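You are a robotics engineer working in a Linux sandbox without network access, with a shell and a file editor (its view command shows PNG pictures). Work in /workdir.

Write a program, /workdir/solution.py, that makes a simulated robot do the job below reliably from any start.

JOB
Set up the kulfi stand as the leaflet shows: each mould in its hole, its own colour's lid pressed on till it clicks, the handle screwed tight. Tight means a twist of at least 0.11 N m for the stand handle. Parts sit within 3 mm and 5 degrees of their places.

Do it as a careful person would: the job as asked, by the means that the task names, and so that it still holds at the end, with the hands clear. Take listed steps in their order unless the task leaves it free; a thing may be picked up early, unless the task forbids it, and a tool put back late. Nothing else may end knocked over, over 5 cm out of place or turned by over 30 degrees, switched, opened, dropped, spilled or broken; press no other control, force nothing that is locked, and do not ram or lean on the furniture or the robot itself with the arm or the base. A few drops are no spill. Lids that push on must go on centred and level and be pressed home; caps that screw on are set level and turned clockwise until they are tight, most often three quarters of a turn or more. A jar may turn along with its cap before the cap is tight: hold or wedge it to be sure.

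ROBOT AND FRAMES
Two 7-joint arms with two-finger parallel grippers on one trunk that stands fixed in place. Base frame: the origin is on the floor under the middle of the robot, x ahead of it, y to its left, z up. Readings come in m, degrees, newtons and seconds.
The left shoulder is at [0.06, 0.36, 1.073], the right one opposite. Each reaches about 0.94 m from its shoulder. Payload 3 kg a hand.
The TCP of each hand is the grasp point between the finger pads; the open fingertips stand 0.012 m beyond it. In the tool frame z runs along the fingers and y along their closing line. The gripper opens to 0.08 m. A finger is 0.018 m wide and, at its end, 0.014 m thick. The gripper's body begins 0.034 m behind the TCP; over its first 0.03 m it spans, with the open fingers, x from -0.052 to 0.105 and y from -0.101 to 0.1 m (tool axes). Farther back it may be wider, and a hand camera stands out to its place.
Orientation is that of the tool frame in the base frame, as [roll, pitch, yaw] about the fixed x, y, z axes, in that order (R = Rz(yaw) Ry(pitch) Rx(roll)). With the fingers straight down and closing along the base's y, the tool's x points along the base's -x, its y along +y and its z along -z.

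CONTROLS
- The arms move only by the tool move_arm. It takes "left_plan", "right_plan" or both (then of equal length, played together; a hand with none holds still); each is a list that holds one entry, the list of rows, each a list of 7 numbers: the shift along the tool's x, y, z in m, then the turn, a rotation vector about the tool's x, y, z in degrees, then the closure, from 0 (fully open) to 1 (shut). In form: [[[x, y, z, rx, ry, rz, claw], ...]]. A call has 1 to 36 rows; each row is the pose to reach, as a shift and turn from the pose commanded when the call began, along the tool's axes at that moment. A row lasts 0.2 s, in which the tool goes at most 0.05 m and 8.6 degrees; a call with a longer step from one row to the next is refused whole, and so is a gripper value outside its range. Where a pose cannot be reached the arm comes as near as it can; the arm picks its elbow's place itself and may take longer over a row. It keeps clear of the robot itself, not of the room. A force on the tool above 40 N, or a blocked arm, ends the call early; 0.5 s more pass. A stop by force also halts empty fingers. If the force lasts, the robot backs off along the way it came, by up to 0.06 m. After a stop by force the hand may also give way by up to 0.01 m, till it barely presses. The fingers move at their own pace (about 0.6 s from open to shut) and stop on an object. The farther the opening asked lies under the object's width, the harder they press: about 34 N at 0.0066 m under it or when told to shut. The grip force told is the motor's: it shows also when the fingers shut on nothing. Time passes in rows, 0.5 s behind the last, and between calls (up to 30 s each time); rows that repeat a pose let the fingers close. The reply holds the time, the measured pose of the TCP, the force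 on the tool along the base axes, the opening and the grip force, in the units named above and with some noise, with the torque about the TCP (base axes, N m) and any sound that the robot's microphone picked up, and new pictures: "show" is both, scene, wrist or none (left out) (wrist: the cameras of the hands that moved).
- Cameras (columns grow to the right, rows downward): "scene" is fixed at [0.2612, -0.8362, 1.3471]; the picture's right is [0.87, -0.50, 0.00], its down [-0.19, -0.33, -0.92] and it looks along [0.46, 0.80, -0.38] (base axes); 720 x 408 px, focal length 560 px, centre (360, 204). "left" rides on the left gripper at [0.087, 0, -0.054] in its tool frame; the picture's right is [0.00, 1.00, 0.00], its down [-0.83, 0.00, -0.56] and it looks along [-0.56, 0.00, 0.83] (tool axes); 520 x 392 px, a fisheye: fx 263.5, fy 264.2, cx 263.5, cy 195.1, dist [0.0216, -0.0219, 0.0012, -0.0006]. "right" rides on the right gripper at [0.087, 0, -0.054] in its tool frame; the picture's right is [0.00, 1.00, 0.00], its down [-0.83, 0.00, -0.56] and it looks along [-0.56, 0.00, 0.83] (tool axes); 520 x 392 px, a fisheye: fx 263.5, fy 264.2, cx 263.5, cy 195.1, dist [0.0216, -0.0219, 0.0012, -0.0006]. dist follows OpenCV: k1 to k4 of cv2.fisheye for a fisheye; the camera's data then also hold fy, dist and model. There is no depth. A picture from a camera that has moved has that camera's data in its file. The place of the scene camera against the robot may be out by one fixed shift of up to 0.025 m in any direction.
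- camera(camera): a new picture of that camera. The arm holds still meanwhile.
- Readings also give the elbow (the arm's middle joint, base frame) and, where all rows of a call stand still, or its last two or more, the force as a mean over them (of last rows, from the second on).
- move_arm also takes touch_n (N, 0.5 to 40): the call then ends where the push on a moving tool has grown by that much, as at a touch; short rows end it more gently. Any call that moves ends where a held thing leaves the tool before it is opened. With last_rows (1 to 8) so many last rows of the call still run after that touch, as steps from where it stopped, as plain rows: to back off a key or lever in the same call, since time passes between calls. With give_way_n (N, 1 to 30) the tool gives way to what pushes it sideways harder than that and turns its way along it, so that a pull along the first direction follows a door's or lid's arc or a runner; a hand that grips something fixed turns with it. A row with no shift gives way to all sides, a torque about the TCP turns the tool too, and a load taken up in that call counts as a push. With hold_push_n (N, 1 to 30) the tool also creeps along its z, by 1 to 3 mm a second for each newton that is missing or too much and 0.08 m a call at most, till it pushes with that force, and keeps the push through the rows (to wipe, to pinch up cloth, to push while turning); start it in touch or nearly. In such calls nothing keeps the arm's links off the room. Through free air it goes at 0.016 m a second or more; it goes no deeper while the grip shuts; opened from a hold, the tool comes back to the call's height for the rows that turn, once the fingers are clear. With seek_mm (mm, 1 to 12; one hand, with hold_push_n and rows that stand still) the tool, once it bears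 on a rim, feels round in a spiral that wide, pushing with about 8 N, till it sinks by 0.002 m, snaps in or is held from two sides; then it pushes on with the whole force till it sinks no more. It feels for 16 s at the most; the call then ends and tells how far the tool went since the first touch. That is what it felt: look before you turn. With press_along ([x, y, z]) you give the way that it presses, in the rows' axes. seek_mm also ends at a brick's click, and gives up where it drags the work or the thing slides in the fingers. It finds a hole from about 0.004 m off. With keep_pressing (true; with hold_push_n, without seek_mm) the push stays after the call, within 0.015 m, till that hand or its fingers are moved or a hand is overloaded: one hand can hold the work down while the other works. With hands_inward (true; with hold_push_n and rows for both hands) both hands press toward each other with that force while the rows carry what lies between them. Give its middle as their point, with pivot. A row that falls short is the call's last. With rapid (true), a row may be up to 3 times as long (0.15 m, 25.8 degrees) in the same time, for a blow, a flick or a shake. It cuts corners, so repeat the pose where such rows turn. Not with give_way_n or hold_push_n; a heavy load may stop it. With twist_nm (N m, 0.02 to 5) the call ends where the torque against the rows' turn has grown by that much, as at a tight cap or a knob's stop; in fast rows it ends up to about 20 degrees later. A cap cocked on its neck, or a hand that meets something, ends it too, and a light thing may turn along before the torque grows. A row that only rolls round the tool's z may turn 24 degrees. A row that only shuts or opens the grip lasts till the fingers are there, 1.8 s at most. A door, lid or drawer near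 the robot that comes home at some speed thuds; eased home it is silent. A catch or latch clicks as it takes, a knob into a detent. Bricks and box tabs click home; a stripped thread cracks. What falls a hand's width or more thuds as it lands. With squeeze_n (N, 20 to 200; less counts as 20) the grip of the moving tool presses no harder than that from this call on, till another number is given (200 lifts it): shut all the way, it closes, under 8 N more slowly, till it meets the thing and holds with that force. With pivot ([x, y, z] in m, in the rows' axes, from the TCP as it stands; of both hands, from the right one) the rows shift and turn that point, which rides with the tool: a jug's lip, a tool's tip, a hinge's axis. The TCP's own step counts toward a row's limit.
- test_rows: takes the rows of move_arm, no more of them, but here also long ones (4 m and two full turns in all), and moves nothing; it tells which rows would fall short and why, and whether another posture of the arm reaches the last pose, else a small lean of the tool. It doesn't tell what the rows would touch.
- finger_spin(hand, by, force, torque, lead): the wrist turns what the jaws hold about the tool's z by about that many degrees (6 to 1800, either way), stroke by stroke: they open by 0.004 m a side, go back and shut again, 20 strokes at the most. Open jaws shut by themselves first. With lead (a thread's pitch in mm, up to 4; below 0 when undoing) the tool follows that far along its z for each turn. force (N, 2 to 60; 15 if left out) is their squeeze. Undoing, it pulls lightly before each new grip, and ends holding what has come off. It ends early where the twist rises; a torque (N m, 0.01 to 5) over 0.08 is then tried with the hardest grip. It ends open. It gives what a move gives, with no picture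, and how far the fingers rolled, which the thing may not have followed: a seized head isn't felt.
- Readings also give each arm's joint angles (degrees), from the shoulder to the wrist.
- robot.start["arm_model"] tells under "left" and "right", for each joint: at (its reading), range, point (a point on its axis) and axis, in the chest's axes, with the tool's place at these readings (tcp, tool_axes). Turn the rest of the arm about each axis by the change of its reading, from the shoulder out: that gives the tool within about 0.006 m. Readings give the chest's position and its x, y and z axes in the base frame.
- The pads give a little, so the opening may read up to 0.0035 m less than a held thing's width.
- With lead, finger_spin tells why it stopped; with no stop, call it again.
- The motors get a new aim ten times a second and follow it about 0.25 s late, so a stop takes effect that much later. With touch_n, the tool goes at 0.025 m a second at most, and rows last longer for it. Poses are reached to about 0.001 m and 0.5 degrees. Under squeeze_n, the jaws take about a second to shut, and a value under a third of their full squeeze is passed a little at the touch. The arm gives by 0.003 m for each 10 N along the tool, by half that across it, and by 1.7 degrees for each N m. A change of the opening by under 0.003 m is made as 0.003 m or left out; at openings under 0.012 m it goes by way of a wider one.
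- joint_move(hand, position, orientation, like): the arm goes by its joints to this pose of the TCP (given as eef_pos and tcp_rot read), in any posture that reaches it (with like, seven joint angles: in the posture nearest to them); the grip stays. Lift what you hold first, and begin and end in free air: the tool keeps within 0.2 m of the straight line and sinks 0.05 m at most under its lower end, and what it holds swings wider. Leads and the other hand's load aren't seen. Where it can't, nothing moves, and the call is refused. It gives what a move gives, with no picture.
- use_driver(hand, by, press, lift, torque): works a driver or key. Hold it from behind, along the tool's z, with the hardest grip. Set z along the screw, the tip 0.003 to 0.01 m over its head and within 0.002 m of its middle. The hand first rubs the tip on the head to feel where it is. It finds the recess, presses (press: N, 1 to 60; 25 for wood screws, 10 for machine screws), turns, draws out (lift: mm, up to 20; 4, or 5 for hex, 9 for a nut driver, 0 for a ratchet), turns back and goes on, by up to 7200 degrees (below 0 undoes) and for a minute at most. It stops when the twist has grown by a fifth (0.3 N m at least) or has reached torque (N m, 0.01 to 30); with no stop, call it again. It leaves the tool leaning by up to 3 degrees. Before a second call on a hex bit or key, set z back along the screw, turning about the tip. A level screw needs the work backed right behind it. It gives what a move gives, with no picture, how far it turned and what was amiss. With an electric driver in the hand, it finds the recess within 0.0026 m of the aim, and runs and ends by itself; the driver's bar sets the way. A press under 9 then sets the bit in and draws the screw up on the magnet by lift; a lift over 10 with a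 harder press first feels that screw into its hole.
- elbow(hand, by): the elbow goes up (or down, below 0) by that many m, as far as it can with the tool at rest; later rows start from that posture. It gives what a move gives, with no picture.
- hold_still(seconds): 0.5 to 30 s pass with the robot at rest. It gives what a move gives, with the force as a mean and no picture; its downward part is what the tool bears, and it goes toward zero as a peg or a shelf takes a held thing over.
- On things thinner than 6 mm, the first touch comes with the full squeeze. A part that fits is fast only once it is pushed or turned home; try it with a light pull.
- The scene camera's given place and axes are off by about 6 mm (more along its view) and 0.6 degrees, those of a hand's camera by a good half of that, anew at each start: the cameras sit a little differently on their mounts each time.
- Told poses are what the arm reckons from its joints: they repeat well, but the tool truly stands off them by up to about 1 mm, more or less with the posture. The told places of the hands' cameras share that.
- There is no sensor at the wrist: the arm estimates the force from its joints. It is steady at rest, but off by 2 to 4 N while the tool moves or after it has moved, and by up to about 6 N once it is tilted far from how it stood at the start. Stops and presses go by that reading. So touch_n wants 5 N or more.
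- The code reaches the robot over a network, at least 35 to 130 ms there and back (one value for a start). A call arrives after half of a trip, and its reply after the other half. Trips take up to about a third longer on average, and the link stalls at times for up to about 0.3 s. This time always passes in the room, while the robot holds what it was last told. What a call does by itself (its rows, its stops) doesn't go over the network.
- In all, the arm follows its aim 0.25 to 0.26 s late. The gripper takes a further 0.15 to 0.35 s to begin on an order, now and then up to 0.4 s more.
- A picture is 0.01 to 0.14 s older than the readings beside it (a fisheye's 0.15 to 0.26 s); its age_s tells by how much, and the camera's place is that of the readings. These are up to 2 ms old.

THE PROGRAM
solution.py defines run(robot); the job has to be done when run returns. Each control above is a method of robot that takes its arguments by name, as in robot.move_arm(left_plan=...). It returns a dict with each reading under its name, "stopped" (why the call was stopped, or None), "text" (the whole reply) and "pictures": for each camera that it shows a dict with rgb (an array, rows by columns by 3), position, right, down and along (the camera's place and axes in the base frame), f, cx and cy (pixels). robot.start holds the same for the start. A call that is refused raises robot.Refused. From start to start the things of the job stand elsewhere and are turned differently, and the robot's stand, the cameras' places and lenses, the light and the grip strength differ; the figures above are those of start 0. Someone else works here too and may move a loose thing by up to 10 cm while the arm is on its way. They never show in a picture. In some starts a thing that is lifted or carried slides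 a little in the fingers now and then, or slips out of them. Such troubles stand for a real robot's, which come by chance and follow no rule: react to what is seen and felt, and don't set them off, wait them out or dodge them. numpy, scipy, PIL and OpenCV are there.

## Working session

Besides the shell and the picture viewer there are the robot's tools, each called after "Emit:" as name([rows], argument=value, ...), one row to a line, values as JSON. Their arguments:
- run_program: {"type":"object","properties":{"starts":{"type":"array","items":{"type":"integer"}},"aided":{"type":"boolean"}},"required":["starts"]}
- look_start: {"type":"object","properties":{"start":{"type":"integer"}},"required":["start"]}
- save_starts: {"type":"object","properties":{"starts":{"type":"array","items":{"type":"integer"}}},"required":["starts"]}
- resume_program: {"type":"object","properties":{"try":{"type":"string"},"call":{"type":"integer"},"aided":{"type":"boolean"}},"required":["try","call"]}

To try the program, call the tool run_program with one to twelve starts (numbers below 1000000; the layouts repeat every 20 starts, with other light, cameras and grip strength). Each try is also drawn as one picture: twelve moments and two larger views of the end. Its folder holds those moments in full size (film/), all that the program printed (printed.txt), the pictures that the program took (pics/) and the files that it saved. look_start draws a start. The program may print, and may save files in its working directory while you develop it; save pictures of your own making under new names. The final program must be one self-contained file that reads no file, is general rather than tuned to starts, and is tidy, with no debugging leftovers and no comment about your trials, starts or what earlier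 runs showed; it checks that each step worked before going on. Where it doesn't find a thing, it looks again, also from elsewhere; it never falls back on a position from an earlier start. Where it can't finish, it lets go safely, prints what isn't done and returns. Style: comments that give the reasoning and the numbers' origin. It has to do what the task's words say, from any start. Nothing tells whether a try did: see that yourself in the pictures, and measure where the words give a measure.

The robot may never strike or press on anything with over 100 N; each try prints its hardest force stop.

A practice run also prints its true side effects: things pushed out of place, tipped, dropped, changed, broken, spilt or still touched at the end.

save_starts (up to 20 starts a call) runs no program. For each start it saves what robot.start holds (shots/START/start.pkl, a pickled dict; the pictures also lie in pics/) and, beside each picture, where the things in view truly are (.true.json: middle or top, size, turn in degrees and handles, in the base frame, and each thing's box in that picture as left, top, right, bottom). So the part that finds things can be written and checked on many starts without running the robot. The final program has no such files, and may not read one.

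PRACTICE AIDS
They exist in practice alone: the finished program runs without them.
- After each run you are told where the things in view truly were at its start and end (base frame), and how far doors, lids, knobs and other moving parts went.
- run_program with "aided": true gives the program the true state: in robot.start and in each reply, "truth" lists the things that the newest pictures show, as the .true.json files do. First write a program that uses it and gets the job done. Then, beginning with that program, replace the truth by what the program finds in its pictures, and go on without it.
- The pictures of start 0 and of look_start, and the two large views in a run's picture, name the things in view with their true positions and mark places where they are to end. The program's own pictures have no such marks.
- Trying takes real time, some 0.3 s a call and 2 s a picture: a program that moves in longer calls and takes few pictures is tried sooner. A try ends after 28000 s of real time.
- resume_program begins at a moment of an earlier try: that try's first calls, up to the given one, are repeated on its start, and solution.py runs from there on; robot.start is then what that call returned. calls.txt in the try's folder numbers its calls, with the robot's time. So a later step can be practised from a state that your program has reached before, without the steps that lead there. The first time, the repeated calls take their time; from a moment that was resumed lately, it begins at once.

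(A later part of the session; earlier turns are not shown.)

View /workdir/v/g0.png

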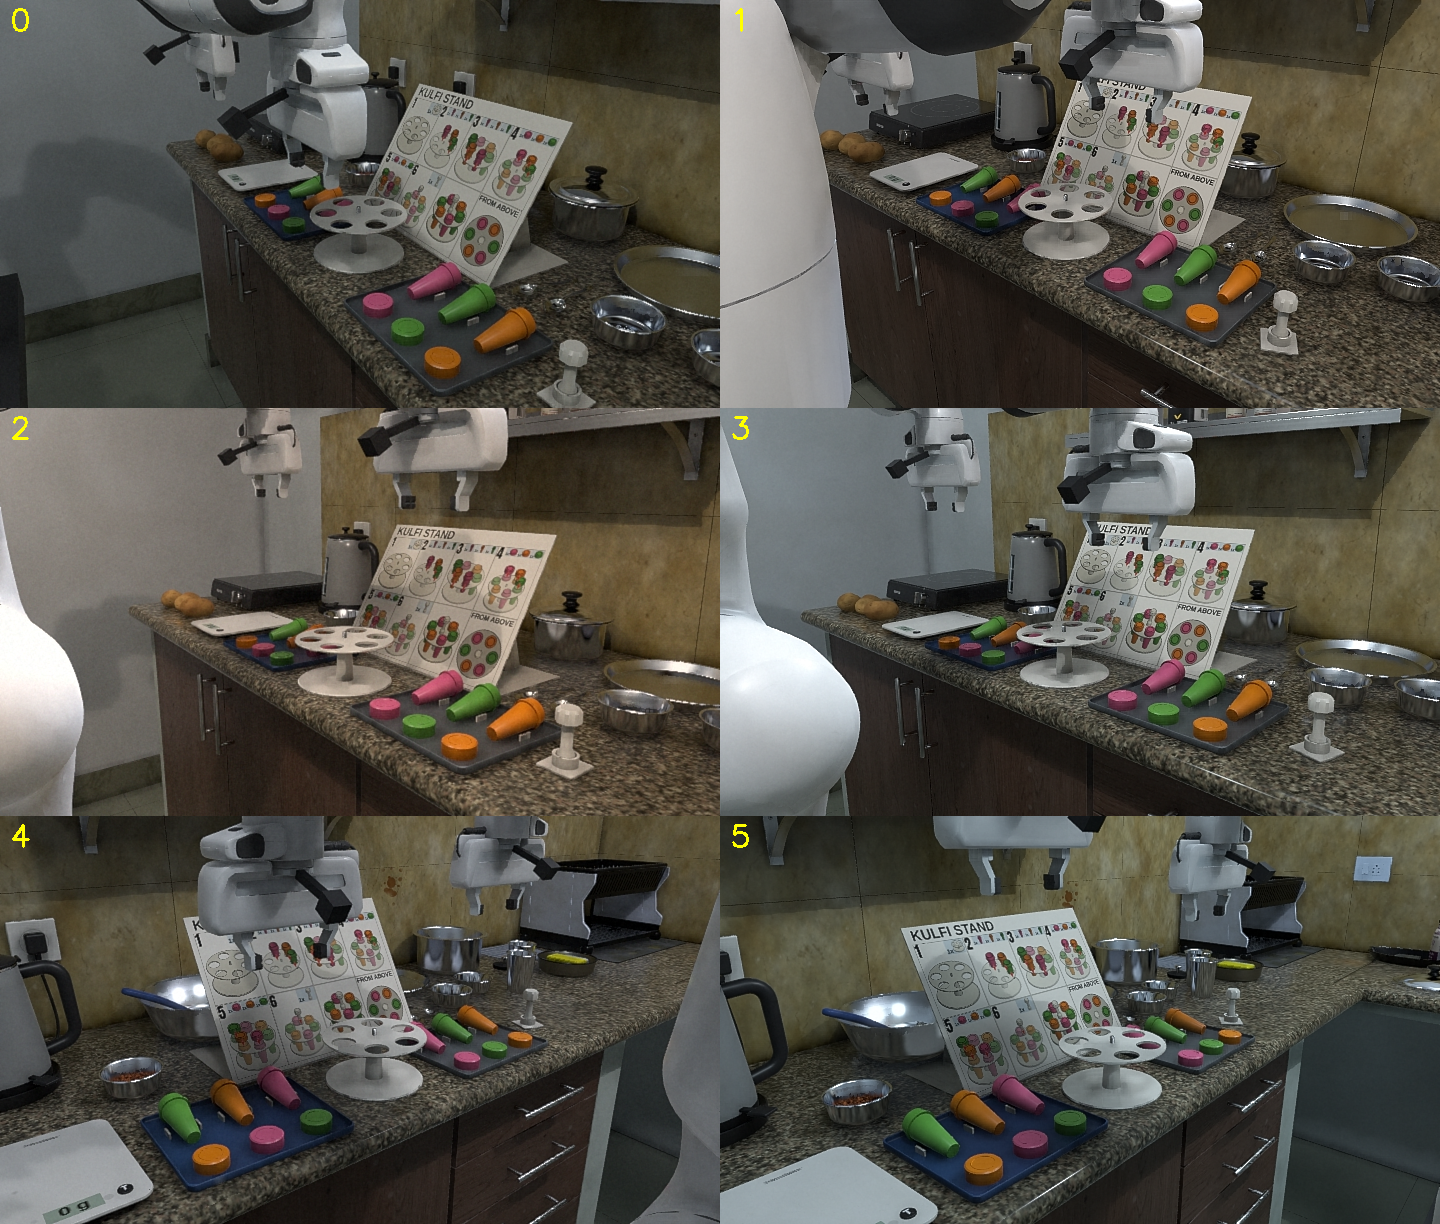

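View /workdir/v/g1.png

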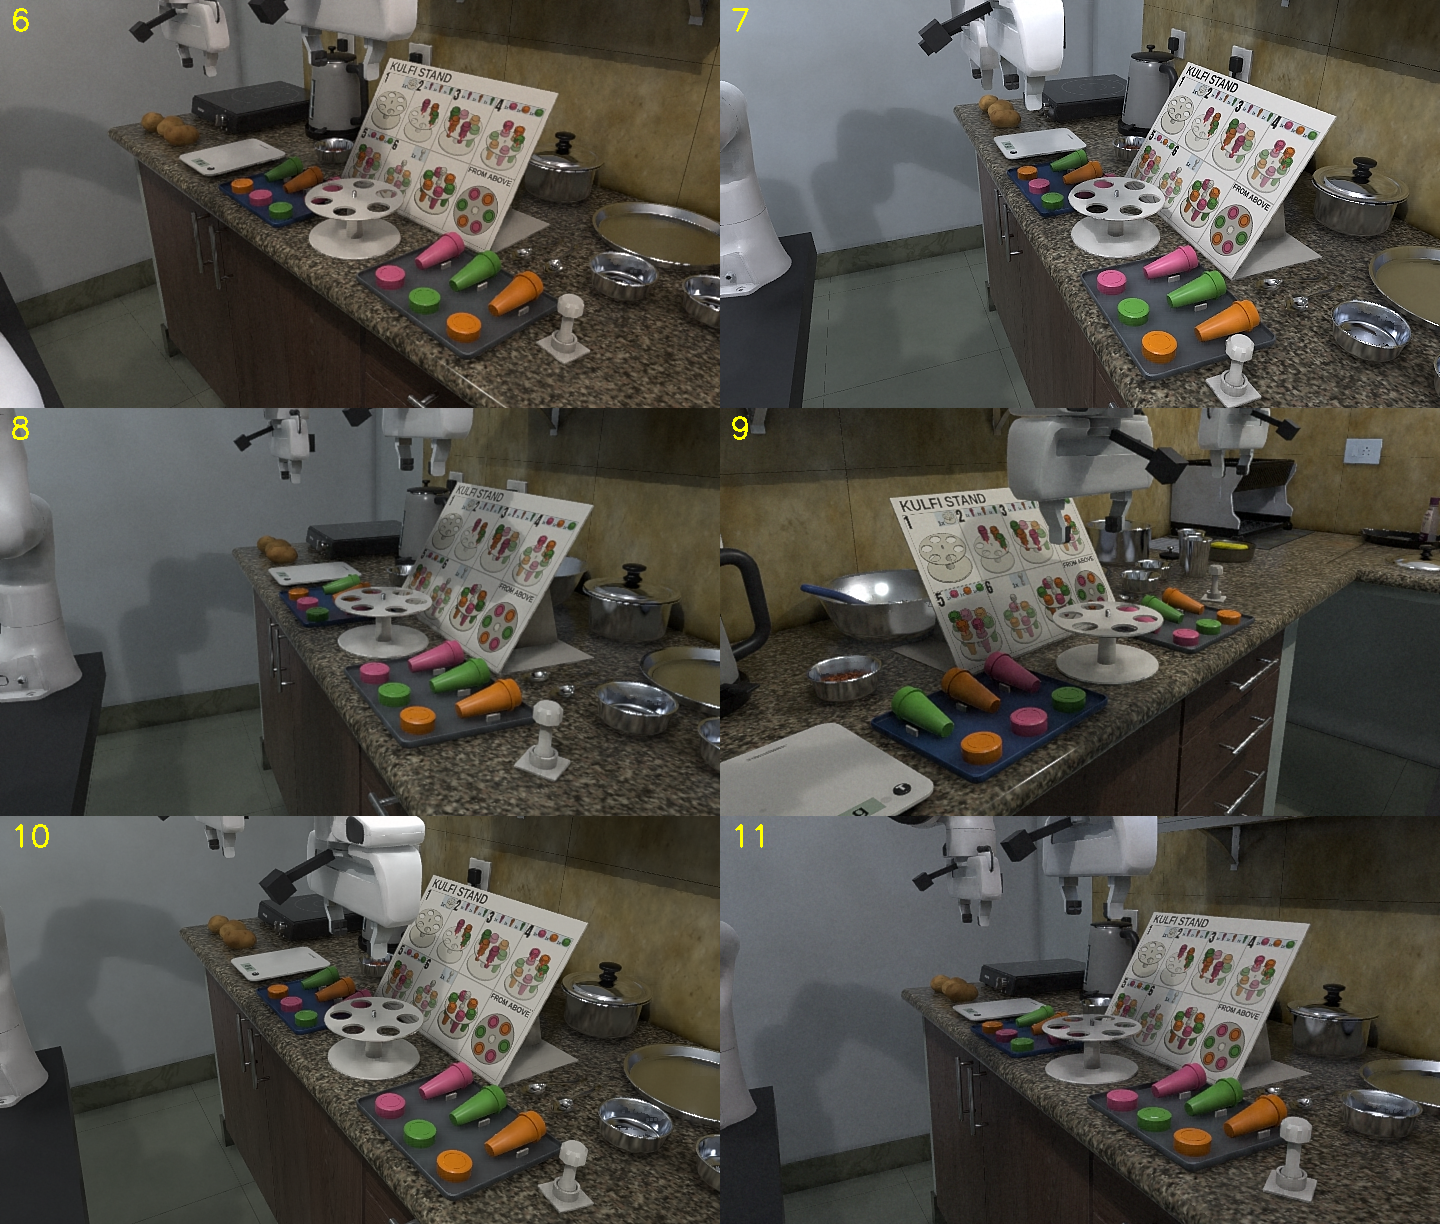

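```bash
cd /workdir; python3 -c "
import json,pickle
for i in range(20):
    d={}
    for c in ('scene','left','right'):
        for t in json.load(open(f'/workdir/shots/{i}/pics/000_{c}.true.json'))['things']:
            if 'centre' not in t or 'size' not in t: 
                print('   ??',c,t); continue
            d[(t['name'],tuple(t['centre']))]=t
    s=pickle.load(open(f'/workdir/shots/{i}/start.pkl','rb'))
    print('---',i,s['left_eef_pos'],s['right_eef_pos'],s['left_tcp_rot'],s['right_tcp_rot'],s['pictures']['scene']['position'])
    print('   ',' | '.join(f\"{t['name'][:9]} {t['centre'][:2]} {t['yaw']}\" for k,t in sorted(d.items()) if not('lid' in t['name'] or ('mould' in t['name']))))
    print('   ',' '.join(f\"{t['name'][0]}{'L' if 'lid' in t['name'] else 'M'}{t['centre'][:2]}\" for k,t in sorted(d.items(),key=lambda a:('lid' in a[0][0],a[0][1][1])) if ('mould' in t['name'])))
"
```

```text
--- 0 [0.5517, 0.2024, 1.1532] [0.5495, -0.2263, 1.1252] [-180.0, 0.0, 179.9] [180.0, 0.0, 179.9] [ 0.2612 -0.8362  1.3471]
    blue tray [0.74, 0.23] -90.0 | grey tray [0.73, -0.274] -90.0 | kulfi sta [0.744, -0.002] -90.0 | stand han [0.764, -0.475] -178.0
    oM[0.772, -0.354] gM[0.772, -0.274] pM[0.772, -0.194] pM[0.783, 0.15] oM[0.783, 0.23] gM[0.783, 0.31] oL[0.668, -0.354] gL[0.668, -0.274] pL[0.668, -0.194] gL[0.678, 0.15] pL[0.678, 0.23] oL[0.678, 0.31]
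--- 1 [0.4988, 0.2899, 1.139] [0.6152, -0.1431, 1.1828] [-180.0, 0.0, 179.9] [180.0, 0.0, 179.9] [ 0.0652 -0.5739  1.3647]
    blue tray [0.74, 0.33] -90.0 | grey tray [0.74, -0.17] -90.0 | kulfi sta [0.741, 0.087] -82.0 | stand han [0.714, -0.354] -153.0
    oM[0.782, -0.25] gM[0.782, -0.17] pM[0.782, -0.09] pM[0.783, 0.25] oM[0.783, 0.33] gM[0.783, 0.41] oL[0.678, -0.25] gL[0.678, -0.17] pL[0.678, -0.09] gL[0.678, 0.25] pL[0.678, 0.33] oL[0.678, 0.41]
--- 2 [0.6229, 0.2596, 1.199] [0.5638, -0.2809, 1.1858] [-180.0, 0.0, 179.9] [180.0, 0.0, -180.0] [ 0.0602 -0.7841  1.2039]
    blue tray [0.64, 0.23] -90.0 | grey tray [0.634, -0.261] -92.0 | kulfi sta [0.62, -0.008] -86.0 | stand han [0.65, -0.441] -179.0
    oM[0.673, -0.342] gM[0.676, -0.262] pM[0.679, -0.182] pM[0.682, 0.15] oM[0.682, 0.23] gM[0.682, 0.31] oL[0.569, -0.339] gL[0.572, -0.259] pL[0.574, -0.179] gL[0.578, 0.15] pL[0.578, 0.23] oL[0.578, 0.31]
--- 3 [0.5803, 0.169, 1.1759] [0.559, -0.2961, 1.1374] [179.7, 0.3, 179.9] [180.0, 0.0, -180.0] [-0.0111 -0.7777  1.218 ]
    blue tray [0.69, 0.18] -90.0 | grey tray [0.69, -0.32] -90.0 | kulfi sta [0.682, -0.05] -90.0 | stand han [0.685, -0.527] 164.0
    oM[0.732, -0.4] gM[0.732, -0.32] pM[0.732, -0.24] pM[0.732, 0.1] oM[0.732, 0.18] gM[0.732, 0.26] oL[0.628, -0.4] gL[0.628, -0.32] pL[0.628, -0.24] gL[0.628, 0.1] pL[0.628, 0.18] oL[0.628, 0.26]
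--- 4 [0.5766, 0.2625, 1.1365] [0.6261, -0.179, 1.148] [179.9, 0.0, 179.9] [-180.0, 0.0, 179.9] [0.0146 0.6227 1.2997]
    blue tray [0.677, 0.284] -92.0 | grey tray [0.687, -0.21] -89.0 | kulfi sta [0.69, 0.033] -96.0 | stand han [0.688, -0.403] 162.0
    oM[0.731, -0.289] gM[0.729, -0.209] pM[0.728, -0.129] pM[0.717, 0.203] oM[0.72, 0.283] gM[0.722, 0.363] oL[0.626, -0.291] gL[0.625, -0.211] pL[0.623, -0.131] gL[0.613, 0.206] pL[0.615, 0.286] oL[0.618, 0.366]
--- 5 [0.5532, 0.3018, 1.2166] [0.559, -0.1296, 1.1478] [180.0, 0.0, -180.0] [180.0, 0.0, 180.0] [0.1081 0.7333 1.2577]
    blue tray [0.64, 0.28] -90.0 | grey tray [0.64, -0.22] -90.0 | kulfi sta [0.624, 0.044] -90.0 | stand han [0.64, -0.432] -145.0
    oM[0.682, -0.3] gM[0.682, -0.22] pM[0.682, -0.14] pM[0.683, 0.2] oM[0.683, 0.28] gM[0.683, 0.36] oL[0.578, -0.3] gL[0.578, -0.22] pL[0.578, -0.14] gL[0.578, 0.2] pL[0.578, 0.28] oL[0.578, 0.36]
   ?? scene {'name': 'kitchen scale tare button', 'centre': [0.614, 0.375, 0.879], 'handles': [[0.614, 0.375, 0.881]], 'moves': 'slides', 'axis': [0.0, 0.0, -1.0], 'now': -0.0, 'shut_open': [0.0, 0.002]}
   ?? left {'name': 'kitchen scale tare button', 'centre': [0.614, 0.375, 0.879], 'handles': [[0.614, 0.375, 0.881]], 'moves': 'slides', 'axis': [0.0, 0.0, -1.0], 'now': -0.0, 'shut_open': [0.0, 0.002], 'box': [375, 156, 387, 169]}
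   ?? right {'name': 'kitchen scale tare button', 'centre': [0.614, 0.375, 0.879], 'handles': [[0.614, 0.375, 0.881]], 'moves': 'slides', 'axis': [0.0, 0.0, -1.0], 'now': -0.0, 'shut_open': [0.0, 0.002], 'box': [516, 165, 521, 172]}
--- 6 [0.5333, 0.192, 1.1568] [0.5023, -0.2733, 1.2333] [-179.9, 0.0, 180.0] [180.0, 0.0, 179.9] [ 0.0902 -0.779   1.3621]
    blue tray [0.687, 0.168] -91.0 | kulfi sta [0.681, -0.074] -86.0 | stand han [0.696, -0.498] 170.0
    oM[0.72, -0.398] gM[0.725, -0.318] pM[0.729, -0.238] pM[0.728, 0.087] oM[0.73, 0.167] gM[0.731, 0.247] oL[0.616, -0.392] gL[0.62, -0.312] pL[0.625, -0.232] gL[0.624, 0.089] pL[0.625, 0.169] oL[0.627, 0.249]
   ?? scene {'name': 'kitchen scale tare button', 'centre': [0.664, 0.475, 0.879], 'handles': [[0.664, 0.475, 0.881]], 'moves': 'slides', 'axis': [0.0, 0.0, -1.0], 'now': -0.0, 'shut_open': [0.0, 0.002]}
   ?? left {'name': 'kitchen scale tare button', 'centre': [0.664, 0.475, 0.879], 'handles': [[0.664, 0.475, 0.881]], 'moves': 'slides', 'axis': [0.0, 0.0, -1.0], 'now': -0.0, 'shut_open': [0.0, 0.002], 'box': [400, 184, 410, 196]}
   ?? right {'name': 'kitchen scale tare button', 'centre': [0.664, 0.475, 0.879], 'handles': [[0.664, 0.475, 0.881]], 'moves': 'slides', 'axis': [0.0, 0.0, -1.0], 'now': -0.0, 'shut_open': [0.0, 0.002], 'box': [518, 179, 523, 186]}
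--- 7 [0.5595, 0.2643, 1.1269] [0.5266, -0.151, 1.2084] [-179.9, 0.0, -179.9] [-180.0, 0.0, 179.9] [ 0.3467 -0.7592  1.3824]
    blue tray [0.73, 0.271] -87.0 | kulfi sta [0.745, 0.03] -90.0 | stand han [0.719, -0.377] 179.0
    oM[0.769, -0.287] gM[0.77, -0.207] pM[0.771, -0.127] pM[0.776, 0.194] oM[0.772, 0.274] gM[0.768, 0.354] oL[0.664, -0.285] gL[0.665, -0.205] pL[0.666, -0.125] gL[0.672, 0.188] pL[0.668, 0.268] oL[0.664, 0.348]
   ?? scene {'name': 'kitchen scale tare button', 'centre': [0.614, 0.475, 0.879], 'handles': [[0.614, 0.475, 0.881]], 'moves': 'slides', 'axis': [0.0, 0.0, -1.0], 'now': -0.0, 'shut_open': [0.0, 0.002]}
   ?? left {'name': 'kitchen scale tare button', 'centre': [0.614, 0.475, 0.879], 'handles': [[0.614, 0.475, 0.881]], 'moves': 'slides', 'axis': [0.0, 0.0, -1.0], 'now': -0.0, 'shut_open': [0.0, 0.002], 'box': [391, 125, 404, 138]}
   ?? right {'name': 'kitchen scale tare button', 'centre': [0.614, 0.475, 0.879], 'handles': [[0.614, 0.475, 0.881]], 'moves': 'slides', 'axis': [0.0, 0.0, -1.0], 'now': -0.0, 'shut_open': [0.0, 0.002], 'box': [542, 108, 548, 119]}
--- 8 [0.5901, 0.2869, 1.1501] [0.6699, -0.1619, 1.1948] [-180.0, 0.0, -180.0] [180.0, 0.0, -180.0] [ 0.3329 -0.8582  1.2504]
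    blue tray [0.676, 0.273] -90.0 | kulfi sta [0.695, 0.03] -90.0 | stand han [0.717, -0.414] -149.0
    oM[0.721, -0.285] gM[0.722, -0.205] pM[0.722, -0.125] pM[0.718, 0.193] oM[0.718, 0.273] gM[0.718, 0.353] oL[0.616, -0.283] gL[0.617, -0.203] pL[0.618, -0.123] gL[0.614, 0.193] pL[0.614, 0.273] oL[0.614, 0.353]
--- 9 [0.4931, 0.2161, 1.1267] [0.5567, -0.2676, 1.1645] [-180.0, 0.0, 179.9] [180.0, 0.0, 180.0] [0.1109 0.6983 1.2326]
    blue tray [0.635, 0.236] -89.0 | grey tray [0.632, -0.255] -93.0 | kulfi sta [0.627, -0.005] -88.0 | stand han [0.667, -0.472] -164.0
    oM[0.67, -0.337] gM[0.674, -0.257] pM[0.678, -0.177] pM[0.679, 0.157] oM[0.677, 0.236] gM[0.675, 0.316] oL[0.566, -0.332] gL[0.57, -0.252] pL[0.574, -0.172] gL[0.574, 0.154] pL[0.573, 0.234] oL[0.571, 0.314]
--- 10 [0.5093, 0.1774, 1.2147] [0.5249, -0.3137, 1.181] [-180.0, 0.0, 180.0] [180.0, 0.0, 180.0] [ 0.2357 -0.8706  1.3907]
    blue tray [0.69, 0.18] -90.0 | grey tray [0.681, -0.329] -89.0 | kulfi sta [0.682, -0.085] -96.0 | stand han [0.718, -0.513] 169.0
    oM[0.724, -0.408] gM[0.723, -0.328] pM[0.722, -0.248] pM[0.732, 0.1] oM[0.732, 0.18] gM[0.732, 0.26] oL[0.62, -0.41] gL[0.619, -0.33] pL[0.617, -0.25] gL[0.628, 0.1] pL[0.628, 0.18] oL[0.628, 0.26]
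--- 11 [0.5353, 0.1292, 1.1264] [0.5304, -0.3144, 1.1643] [-180.0, 0.0, -180.0] [179.9, 0.1, -180.0] [ 0.1823 -0.9151  1.1993]
    blue tray [0.675, 0.186] -89.0 | grey tray [0.69, -0.32] -90.0 | kulfi sta [0.679, -0.062] -83.0 | stand han [0.666, -0.522] -148.0
    oM[0.732, -0.4] gM[0.732, -0.32] pM[0.732, -0.24] pM[0.719, 0.107] oM[0.718, 0.187] gM[0.716, 0.267] oL[0.628, -0.4] gL[0.628, -0.32] pL[0.628, -0.24] gL[0.615, 0.105] pL[0.613, 0.185] oL[0.612, 0.265]
--- 12 [0.506, 0.1869, 1.2181] [0.5675, -0.2659, 1.1564] [180.0, -0.1, -179.9] [180.0, 0.1, 180.0] [0.2487 0.7188 1.3538]
    grey tray [0.64, -0.27] -90.0 | handle ho [0.629, -0.455] -86.0 | kulfi sta [0.597, -0.02] -13.0 | stand han [0.629, -0.455] -176.0
    oM[0.682, -0.35] gM[0.682, -0.27] pM[0.682, -0.19] pM[0.682, 0.15] oM[0.682, 0.23] gM[0.682, 0.31] oL[0.578, -0.35] gL[0.578, -0.27] pL[0.578, -0.19] gL[0.578, 0.15] pL[0.578, 0.23] oL[0.578, 0.31]
--- 13 [0.4919, 0.1587, 1.1898] [0.5541, -0.2201, 1.141] [-180.0, 0.0, -180.0] [-180.0, 0.0, 179.9] [0.0742 0.6669 1.2424]
    blue tray [0.64, 0.23] -90.0 | grey tray [0.64, -0.27] -90.0 | kulfi sta [0.636, -0.032] -89.0 | stand han [0.628, -0.478] -177.0
    oM[0.682, -0.35] gM[0.682, -0.27] pM[0.682, -0.19] pM[0.683, 0.15] oM[0.683, 0.23] gM[0.683, 0.31] oL[0.578, -0.35] gL[0.578, -0.27] pL[0.578, -0.19] gL[0.578, 0.15] pL[0.578, 0.23] oL[0.578, 0.31]
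--- 14 [0.6102, 0.3068, 1.2244] [0.6169, -0.1965, 1.1607] [-180.0, 0.0, 180.0] [180.0, 0.1, 179.9] [0.0994 1.0763 1.5414]
    grey tray [0.637, -0.159] -89.0 | handle ho [0.665, -0.344] -97.0 | kulfi sta [0.645, 0.08] -90.0 | stand han [0.665, -0.344] 173.0
    oM[0.682, -0.238] gM[0.68, -0.158] pM[0.678, -0.078] pM[0.668, 0.24] oM[0.671, 0.319] gM[0.674, 0.399] oL[0.577, -0.24] gL[0.575, -0.16] pL[0.573, -0.08] gL[0.563, 0.244] pL[0.567, 0.324] oL[0.57, 0.404]
--- 15 [0.575, 0.2304, 1.2284] [0.4713, -0.2204, 1.2114] [-179.9, 0.0, 180.0] [179.9, 0.0, 179.7] [ 0.1366 -0.8705  1.211 ]
    blue tray [0.626, 0.216] -91.0 | grey tray [0.638, -0.281] -90.0 | kulfi sta [0.63, -0.021] -88.0 | stand han [0.673, -0.481] -173.0
    oM[0.681, -0.361] gM[0.68, -0.281] pM[0.68, -0.201] pM[0.668, 0.135] oM[0.669, 0.215] gM[0.67, 0.295] oL[0.576, -0.361] gL[0.576, -0.281] pL[0.575, -0.201] gL[0.563, 0.137] pL[0.564, 0.217] oL[0.566, 0.297]
--- 16 [0.4102, 0.5913, 1.1389] [0.5346, -0.3882, 1.1846] [-180.0, -0.1, 179.9] [180.0, -0.1, -180.0] [-0.0249 -0.7864  1.3407]
    grey tray [0.673, -0.375] -90.0 | kulfi sta [0.699, -0.136] -93.0 | potato [0.66, 0.59] -180.0 | stand han [0.694, -0.565] -167.0
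    oM[0.715, -0.455] gM[0.715, -0.375] pM[0.715, -0.295] pM[0.725, 0.051] oM[0.726, 0.131] gM[0.727, 0.211] oL[0.611, -0.455] gL[0.611, -0.375] pL[0.611, -0.295] gL[0.62, 0.053] pL[0.621, 0.133] oL[0.623, 0.213]
--- 17 [0.5813, 0.3728, 1.2238] [0.6398, -0.1999, 1.1925] [180.0, 0.0, 179.9] [180.0, -0.1, 179.9] [ 0.155  -0.7591  1.1936]
    blue tray [0.633, 0.335] -88.0 | grey tray [0.637, -0.183] -89.0 | kulfi sta [0.633, 0.074] -81.0 | stand han [0.605, -0.361] 180.0
    oM[0.681, -0.262] gM[0.679, -0.182] pM[0.677, -0.102] pM[0.678, 0.257] oM[0.675, 0.337] gM[0.672, 0.417] oL[0.577, -0.264] gL[0.575, -0.184] pL[0.573, -0.104] gL[0.573, 0.253] pL[0.571, 0.333] oL[0.568, 0.413]
--- 18 [0.3324, 0.0483, 1.1734] [0.4848, -0.2813, 1.1823] [180.0, 0.0, 180.0] [-180.0, 0.0, -180.0] [0.3128 0.6228 1.4174]
    blue tray [0.635, 0.138] -88.0 | grey tray [0.64, -0.37] -90.0 | kulfi sta [0.623, -0.121] -88.0 | stand han [0.627, -0.572] -153.0
    oM[0.682, -0.45] gM[0.682, -0.37] pM[0.682, -0.29] pM[0.68, 0.06] oM[0.678, 0.14] gM[0.675, 0.22] oL[0.578, -0.45] gL[0.578, -0.37] pL[0.578, -0.29] gL[0.576, 0.056] pL[0.573, 0.136] oL[0.571, 0.216]
--- 19 [0.49, 0.2557, 1.1678] [0.5037, -0.1529, 1.2151] [-180.0, 0.0, 180.0] [180.0, 0.0, 180.0] [ 0.2607 -0.7759  1.3505]
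    blue tray [0.626, 0.34] -89.0 | grey tray [0.628, -0.182] -90.0 | kulfi sta [0.633, 0.081] -85.0 | stand han [0.637, -0.372] 171.0
    oM[0.671, -0.261] gM[0.671, -0.181] pM[0.67, -0.101] pM[0.669, 0.261] oM[0.668, 0.341] gM[0.667, 0.421] oL[0.567, -0.262] gL[0.566, -0.182] pL[0.566, -0.102] gL[0.565, 0.259] pL[0.564, 0.339] oL[0.563, 0.419]
```

View /workdir/v/g2.png

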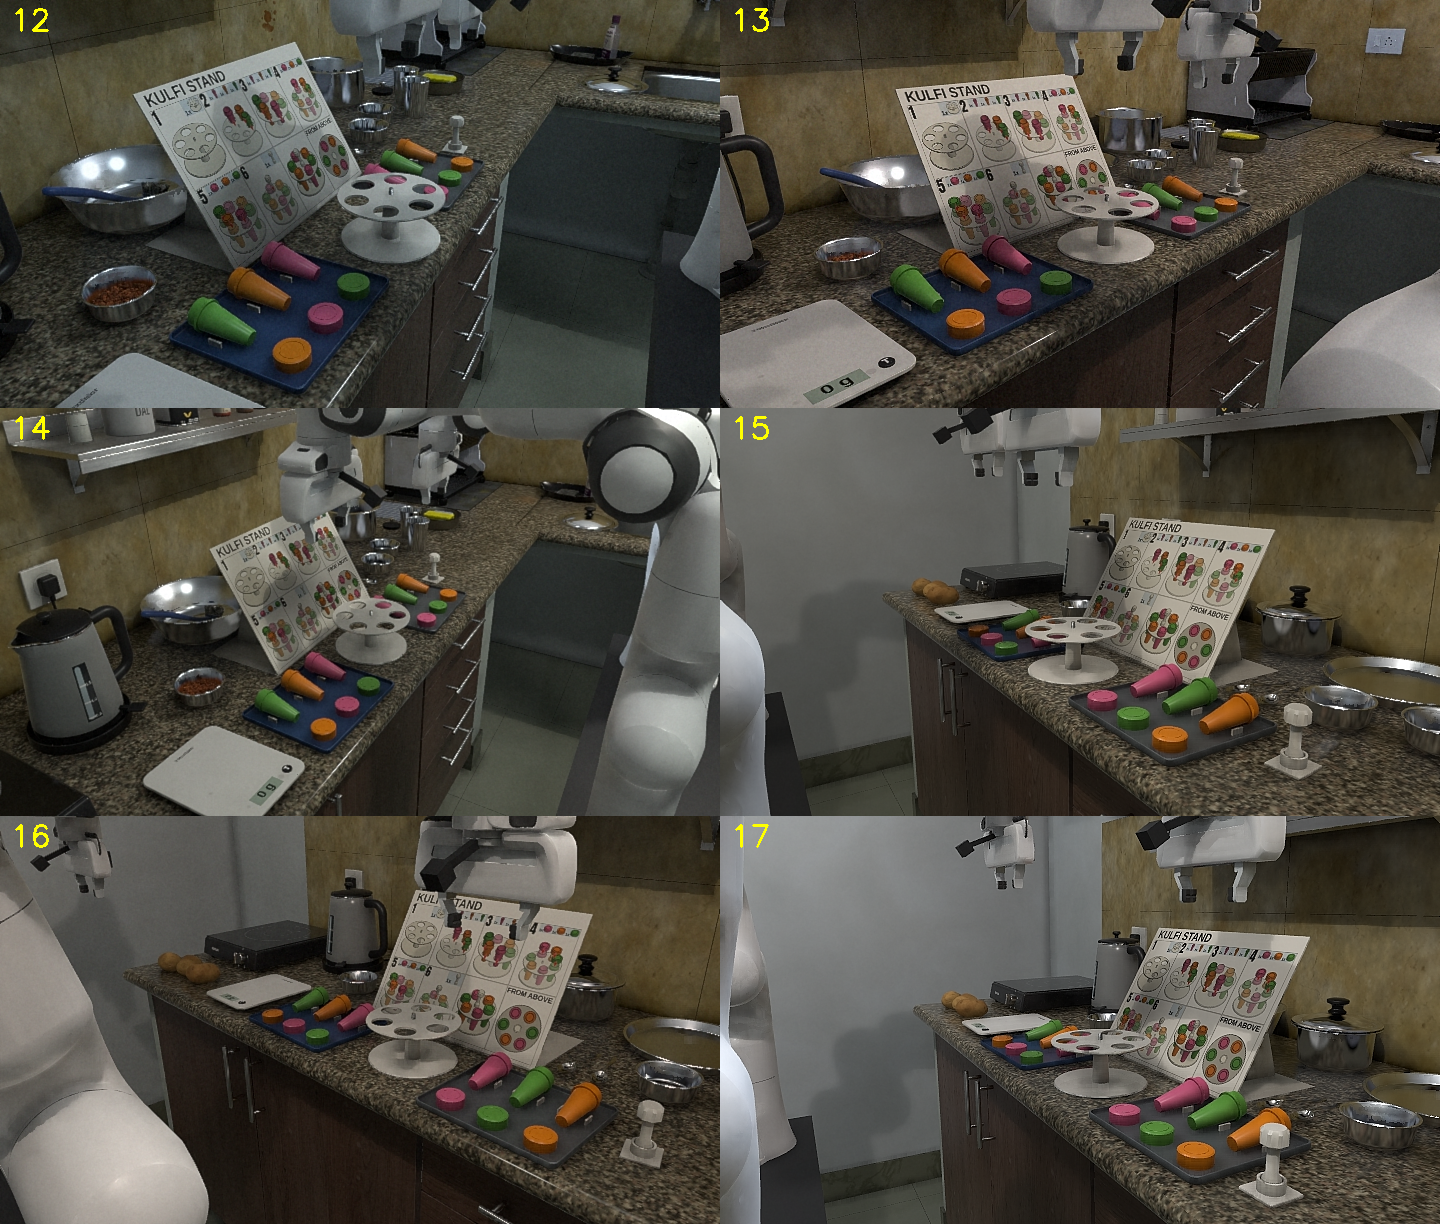

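Emit:
look_start(start=13)

```text
time: 0.0
left_eef_pos: [0.4919, 0.1587, 1.1898]
left_tcp_rot: [-180.0, 0.0, -180.0]
left_ft_force: [0.0, 0.0, 0.0]
left_ft_torque: [0.0, 0.0, 0.0]
left_grip_width: 0.08
left_grip_force: 0.1
left_joint angles: [14.5, -15.6, 9.2, 118.0, 2.5, 77.5, 22.8]
left_elbow: [0.0501, 0.349, 1.3989]
right_eef_pos: [0.5541, -0.2201, 1.141]
right_tcp_rot: [-180.0, 0.0, 179.9]
right_ft_force: [0.0, 0.0, 0.0]
right_ft_torque: [0.0, 0.0, 0.0]
right_grip_width: 0.08
right_grip_force: 0.1
right_joint angles: [10.1, -8.4, 5.4, 117.7, 0.9, 70.6, 15.2]
right_elbow: [0.093, -0.3458, 1.3979]
chest position: [0.0, 0.0001, 1.073]
chest axes: [[1.0, -0.0004, 0.0], [0.0004, 1.0, 0.0], [0.0, 0.0, 1.0]]
pictures: runs/002_start13/pics/000_scene.png, runs/002_start13/pics/000_right.png, runs/002_start13/pics/000_left.png
```

View /workdir/runs/002_start13/pics/000_scene.png

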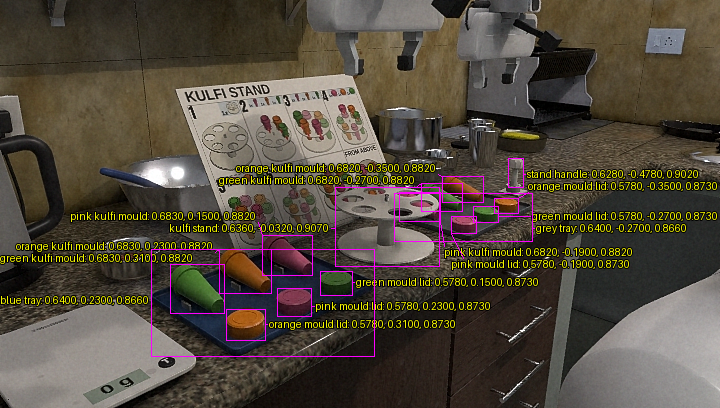

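```bash
cd /workdir; python3 -c "
import pickle,cv2,numpy as np
s=pickle.load(open('shots/13/start.pkl','rb'))
im=s['pictures']['scene']['rgb'][:,:,::-1]
cv2.imwrite('v/a.png',cv2.resize(im[60:280,160:470],None,fx=4.5,fy=4.5,interpolation=cv2.INTER_CUBIC))
ims=[]
for i in (3,12,16):
  s=pickle.load(open(f'shots/{i}/start.pkl','rb'))
  ims.append(np.hstack([s['pictures'][c]['rgb'][::-1,::-1,::-1] for c in ('left','right')]))
cv2.imwrite('v/b.png',cv2.resize(np.vstack(ims),None,fx=1.3,fy=1.3,interpolation=cv2.INTER_CUBIC))
"; cat shots/12/pics/000_right.true.json | python3 -m json.tool --compact | head -c 5000
```

```text
{"time_s":0.0,"things":[{"name":"kulfi stand","centre":[0.597,-0.02,0.907],"size":[0.178,0.178,0.094],"yaw":-13.0,"tilt":0,"foot_top_z":[0.86,0.954],"box":[369,67,502,212]},{"name":"green kulfi mould","centre":[0.682,0.31,0.882],"size":[0.046,0.046,0.088],"yaw":-88.0,"tilt":81,"foot_top_z":[0.847,0.916],"box":[512,168,534,212]},{"name":"orange kulfi mould","centre":[0.682,0.23,0.882],"size":[0.046,0.046,0.088],"yaw":-88.0,"tilt":81,"foot_top_z":[0.847,0.916],"box":[493,166,517,213]},{"name":"pink kulfi mould","centre":[0.682,0.15,0.882],"size":[0.046,0.046,0.088],"yaw":-88.0,"tilt":81,"foot_top_z":[0.847,0.916],"box":[469,164,495,215]},{"name":"green kulfi mould","centre":[0.682,-0.27,0.882],"size":[0.046,0.046,0.088],"yaw":-88.0,"tilt":81,"foot_top_z":[0.847,0.916],"box":[245,154,276,218]},{"name":"orange kulfi mould","centre":[0.682,-0.35,0.882],"size":[0.046,0.046,0.088],"yaw":-88.0,"tilt":81,"foot_top_z":[0.847,0.916],"box":[193,154,224,218]},{"name":"pink kulfi mould","centre":[0.682,-0.19,0.882],"size":[0.046,0.046,0.088],"yaw":-88.0,"tilt":81,"foot_top_z":[0.847,0.916],"box":[299,154,329,218]},{"name":"green mould lid","centre":[0.578,0.15,0.873],"size":[0.046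,0.046,0.018],"yaw":180.0,"tilt":0,"foot_top_z":[0.864,0.881],"box":[486,118,512,152]},{"name":"orange mould lid","centre":[0.578,0.31,0.873],"size":[0.046,0.046,0.018],"yaw":-180.0,"tilt":0,"foot_top_z":[0.864,0.881],"box":[528,131,548,159]},{"name":"pink mould lid","centre":[0.578,0.23,0.873],"size":[0.046,0.046,0.018],"yaw":180.0,"tilt":0,"foot_top_z":[0.864,0.881],"box":[510,125,532,156]},{"name":"green mould lid","centre":[0.578,-0.27,0.873],"size":[0.046,0.046,0.018],"yaw":180.0,"tilt":0,"foot_top_z":[0.864,0.881],"box":[242,94,280,131]},{"name":"orange mould lid","centre":[0.578,-0.35,0.873],"size":[0.046,0.046,0.018],"yaw":180.0,"tilt":0,"foot_top_z":[0.864,0.881],"box":[180,94,219,133]},{"name":"pink mould lid","centre":[0.578,-0.19,0.873],"size":[0.046,0.046,0.018],"yaw":-180.0,"tilt":0,"foot_top_z":[0.864,0.881],"box":[304,94,343,133]},{"name":"stand handle","centre":[0.629,-0.455,0.902],"size":[0.032,0.032,0.075],"yaw":-176.0,"tilt":0,"foot_top_z":[0.865,0.94],"box":[106,145,142,184]},{"name":"grey tray","centre":[0.64,-0.27,0.866],"size":[0.25,0.205,0.013],"yaw":-90.0,"tilt":0,"foot_top_z":[0.86,0.873],"box":[160,85,362,214]},{"name":"handle holder","centre":[0.629,-0.455,0.869],"size":[0.05,0.05,0.019],"yaw":-86.0,"tilt":0,"foot_top_z":[0.86,0.879],"box":[118,131,157,166]}]}
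```

View /workdir/v/a.png

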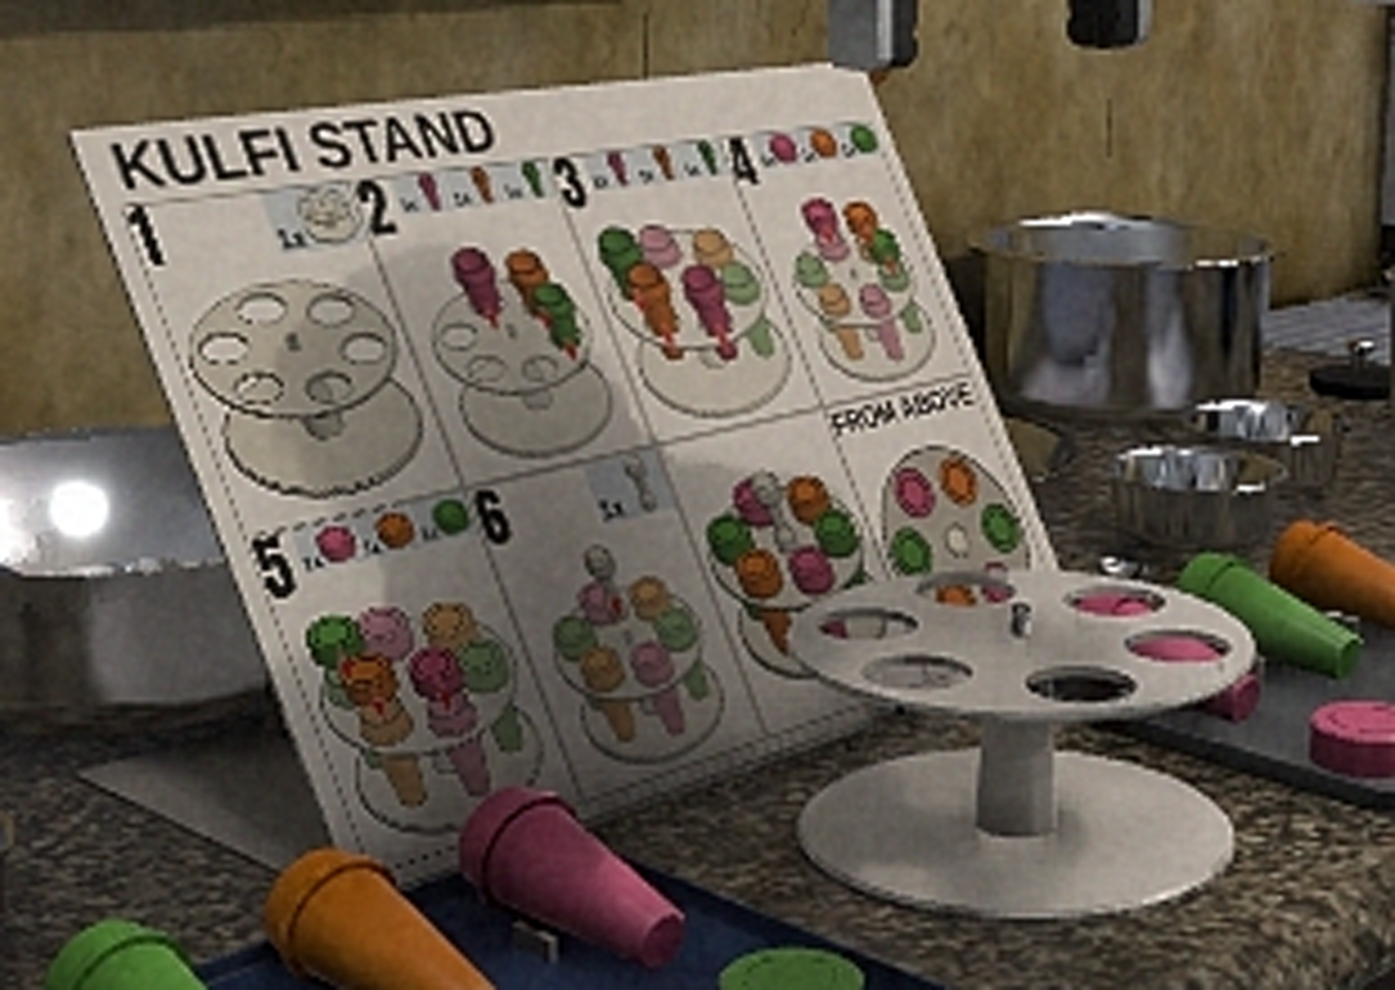

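View /workdir/v/b.png

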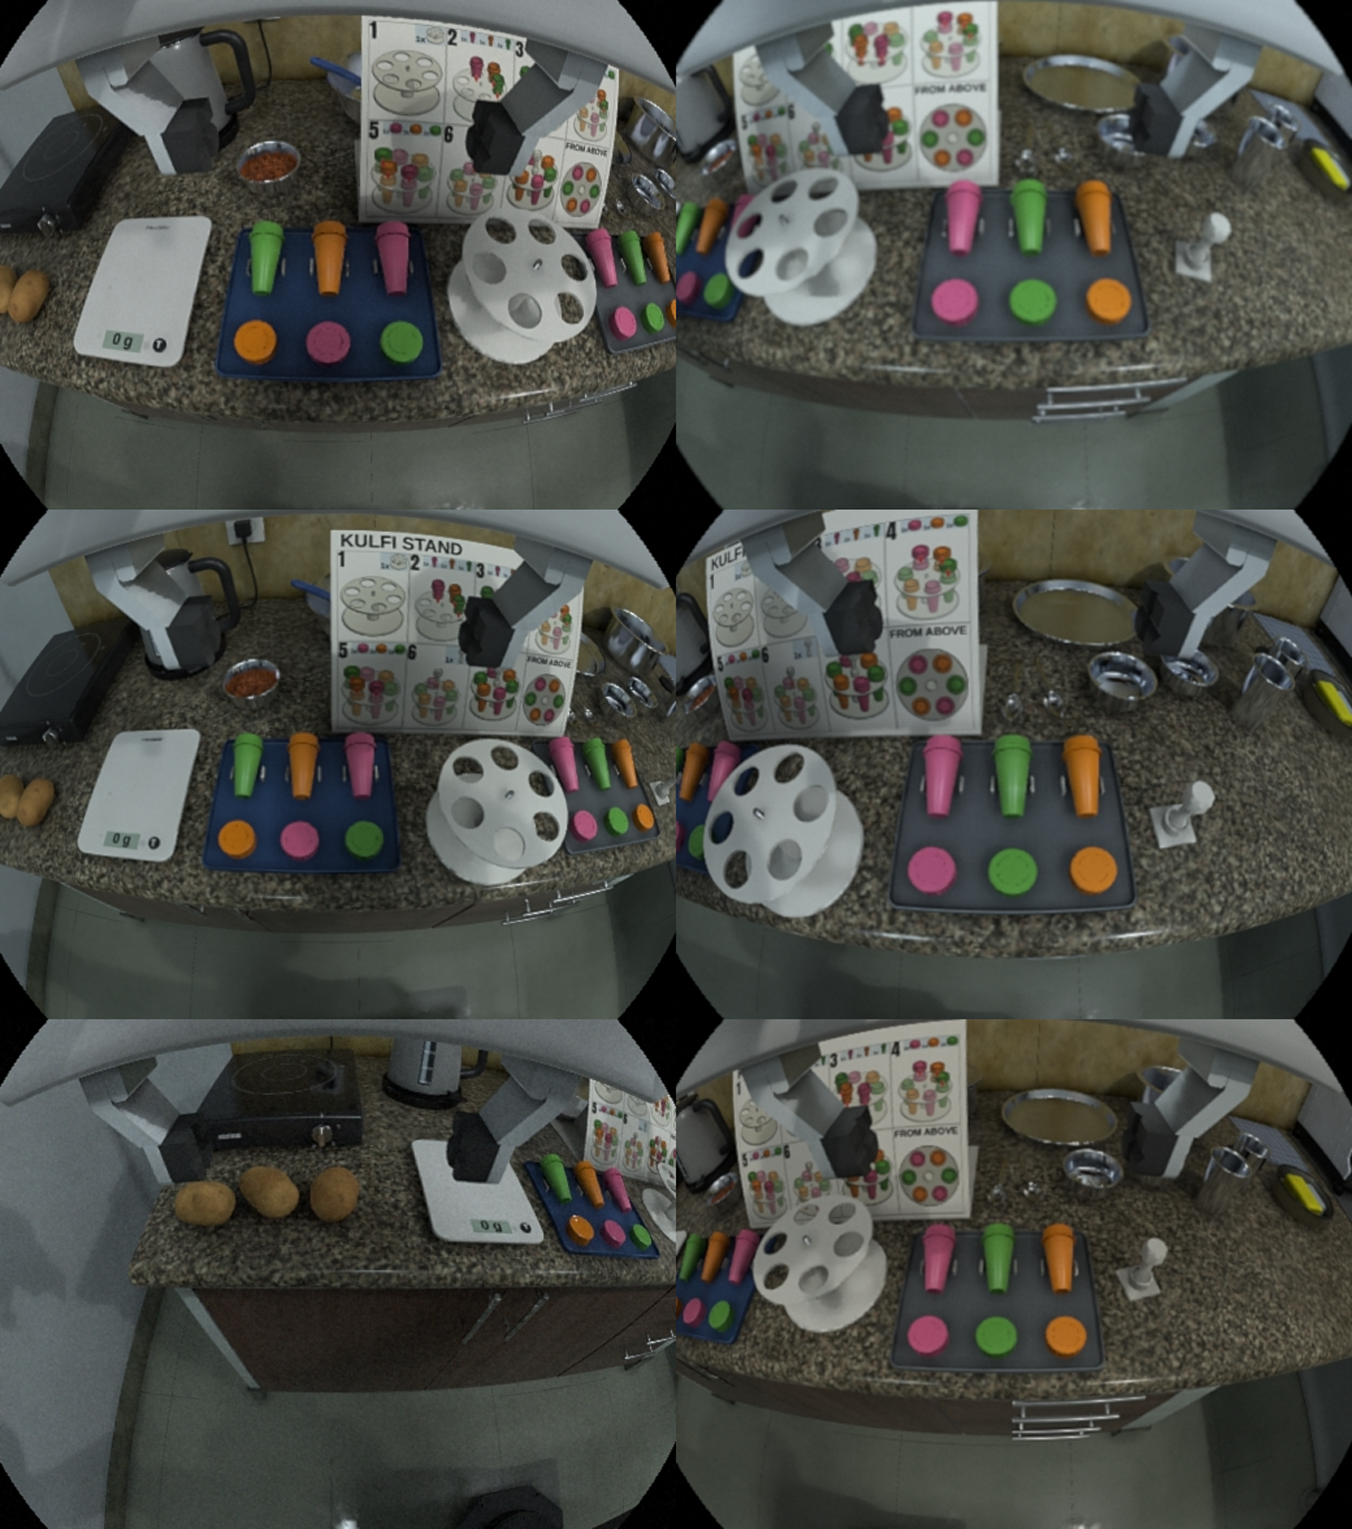

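```bash
mkdir -p /workdir/dev && cd /workdir && cat > dev/base.py <<'EOF'
import numpy as np, cv2, pickle, time
from scipy.spatial.transform import Rotation as Rot
def rpy(r): return Rot.from_euler('xyz', r, degrees=True).as_matrix()
def rv(a, deg): 
    a=np.array(a,float); return Rot.from_rotvec(a/np.linalg.norm(a)*np.radians(deg)).as_matrix()
DOWN=np.array([[-1,0,0],[0,1,0],[0,0,-1.]])
def ori(yaw=0,lean=0,spin=0):
    return rv([0,0,1],yaw)@rv([0,1,0],-lean)@DOWN@rv([0,0,1],spin)
class B:
    def __init__(s,robot):
        s.r=robot; s.last=dict(robot.start); s.claw={'left':0,'right':0}; s.n=0
        for h in s.claw: s.claw[h]=0 if s.last[h+'_grip_width']>0.078 else 1
    def upd(s,rep):
        s.last.update(rep); return rep
    def pose(s,h): return np.array(s.last[h+'_eef_pos']), rpy(s.last[h+'_tcp_rot'])
    def go(s,h,p,R=None,claw=None,step=0.04,ang=8,**kw):
        p0,R0=s.pose(h); p=np.array(p,float)
        if R is None: R=R0
        if claw is not None: s.claw[h]=claw
        d=R0.T@(p-p0); w=Rot.from_matrix(R0.T@R).as_rotvec(degrees=True)
        n=int(max(1,np.ceil(np.linalg.norm(d)/step),np.ceil(np.linalg.norm(w)/ang)))
        rows=[[*map(float,d*k/n),*map(float,w*k/n),s.claw[h]] for k in range(1,n+1)]
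        if n>36:
            s.upd(s.r.move_arm(**{h+'_plan':[rows[:36]]},**kw)); return s.go(h,p,R,claw,step,ang,**kw)
        rep=s.upd(s.r.move_arm(**{h+'_plan':[rows]},**kw))
        p1,R1=s.pose(h)
        print('go',h,np.round(p,4),'err',np.round((p1-p)*1000,1),round(np.degrees(Rot.from_matrix(R1.T@R).magnitude()),2),'stop',rep['stopped'],'q',s.last[h+'_joint angles'],'F',s.last[h+'_ft_force'],'w',s.last[h+'_grip_width'])
        return rep
    def grip(s,h,claw,**kw):
        s.claw[h]=claw
        rep=s.upd(s.r.move_arm(**{h+'_plan':[[[0,0,0,0,0,0,claw]]*2]},**kw))
        print('grip',h,claw,s.last[h+'_grip_width'],s.last[h+'_grip_force'],s.last[h+'_ft_force'],rep['stopped'])
        return rep
    def snap(s,c,name=None):
        rep=s.upd(s.r.camera(camera=c))
        s.n+=1
        pickle.dump(rep,open(f'{name or s.n}_{c}.pkl','wb'))
        return rep
EOF
cat > dev/e1.py <<'EOF'
def run(robot):
    b=B(robot)
    T=robot.start['truth']
    print(T)
    sx,sy=0.636,-0.032
    r=b.go('left',[0.55,0.3,1.15],ori()); print(r['text']); print(r.keys())
    b.go('right',[sx+0.03,sy,1.10],ori()); r=b.snap('right'); print(r['text']); print(r.keys())
    b.go('right',[sx+0.03,sy,1.03],ori()); b.snap('right')
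    b.go('right',[sx,sy,1.06],ori(0,25)); b.snap('right')
    b.go('right',[0.70,-0.27,1.06],ori());
    b.go('right',[0.70,-0.27,0.96],ori()); b.snap('right')
    b.go('right',[0.68,-0.27,0.96],ori(90)); b.snap('right')
    b.go('right',[0.68,-0.27,1.02],ori(0));
    b.go('right',[0.628,-0.478,1.02],ori(0));b.snap('right')
    b.go('right',[0.60,-0.478,0.98],ori(0,25));b.snap('right')
    b.go('right',[0.60,-0.27,1.06],ori(0,0));
    b.go('right',[0.58,-0.27,0.93],ori(0,0));b.snap('right')
    b.go('right',[0.58,-0.27,1.1],ori(0,0));
    b.go('left',[0.62,0.1,1.12],ori(-15,35));b.snap('left')
EOF
cat dev/base.py dev/e1.py > solution.py
```

```text
(no output)
```

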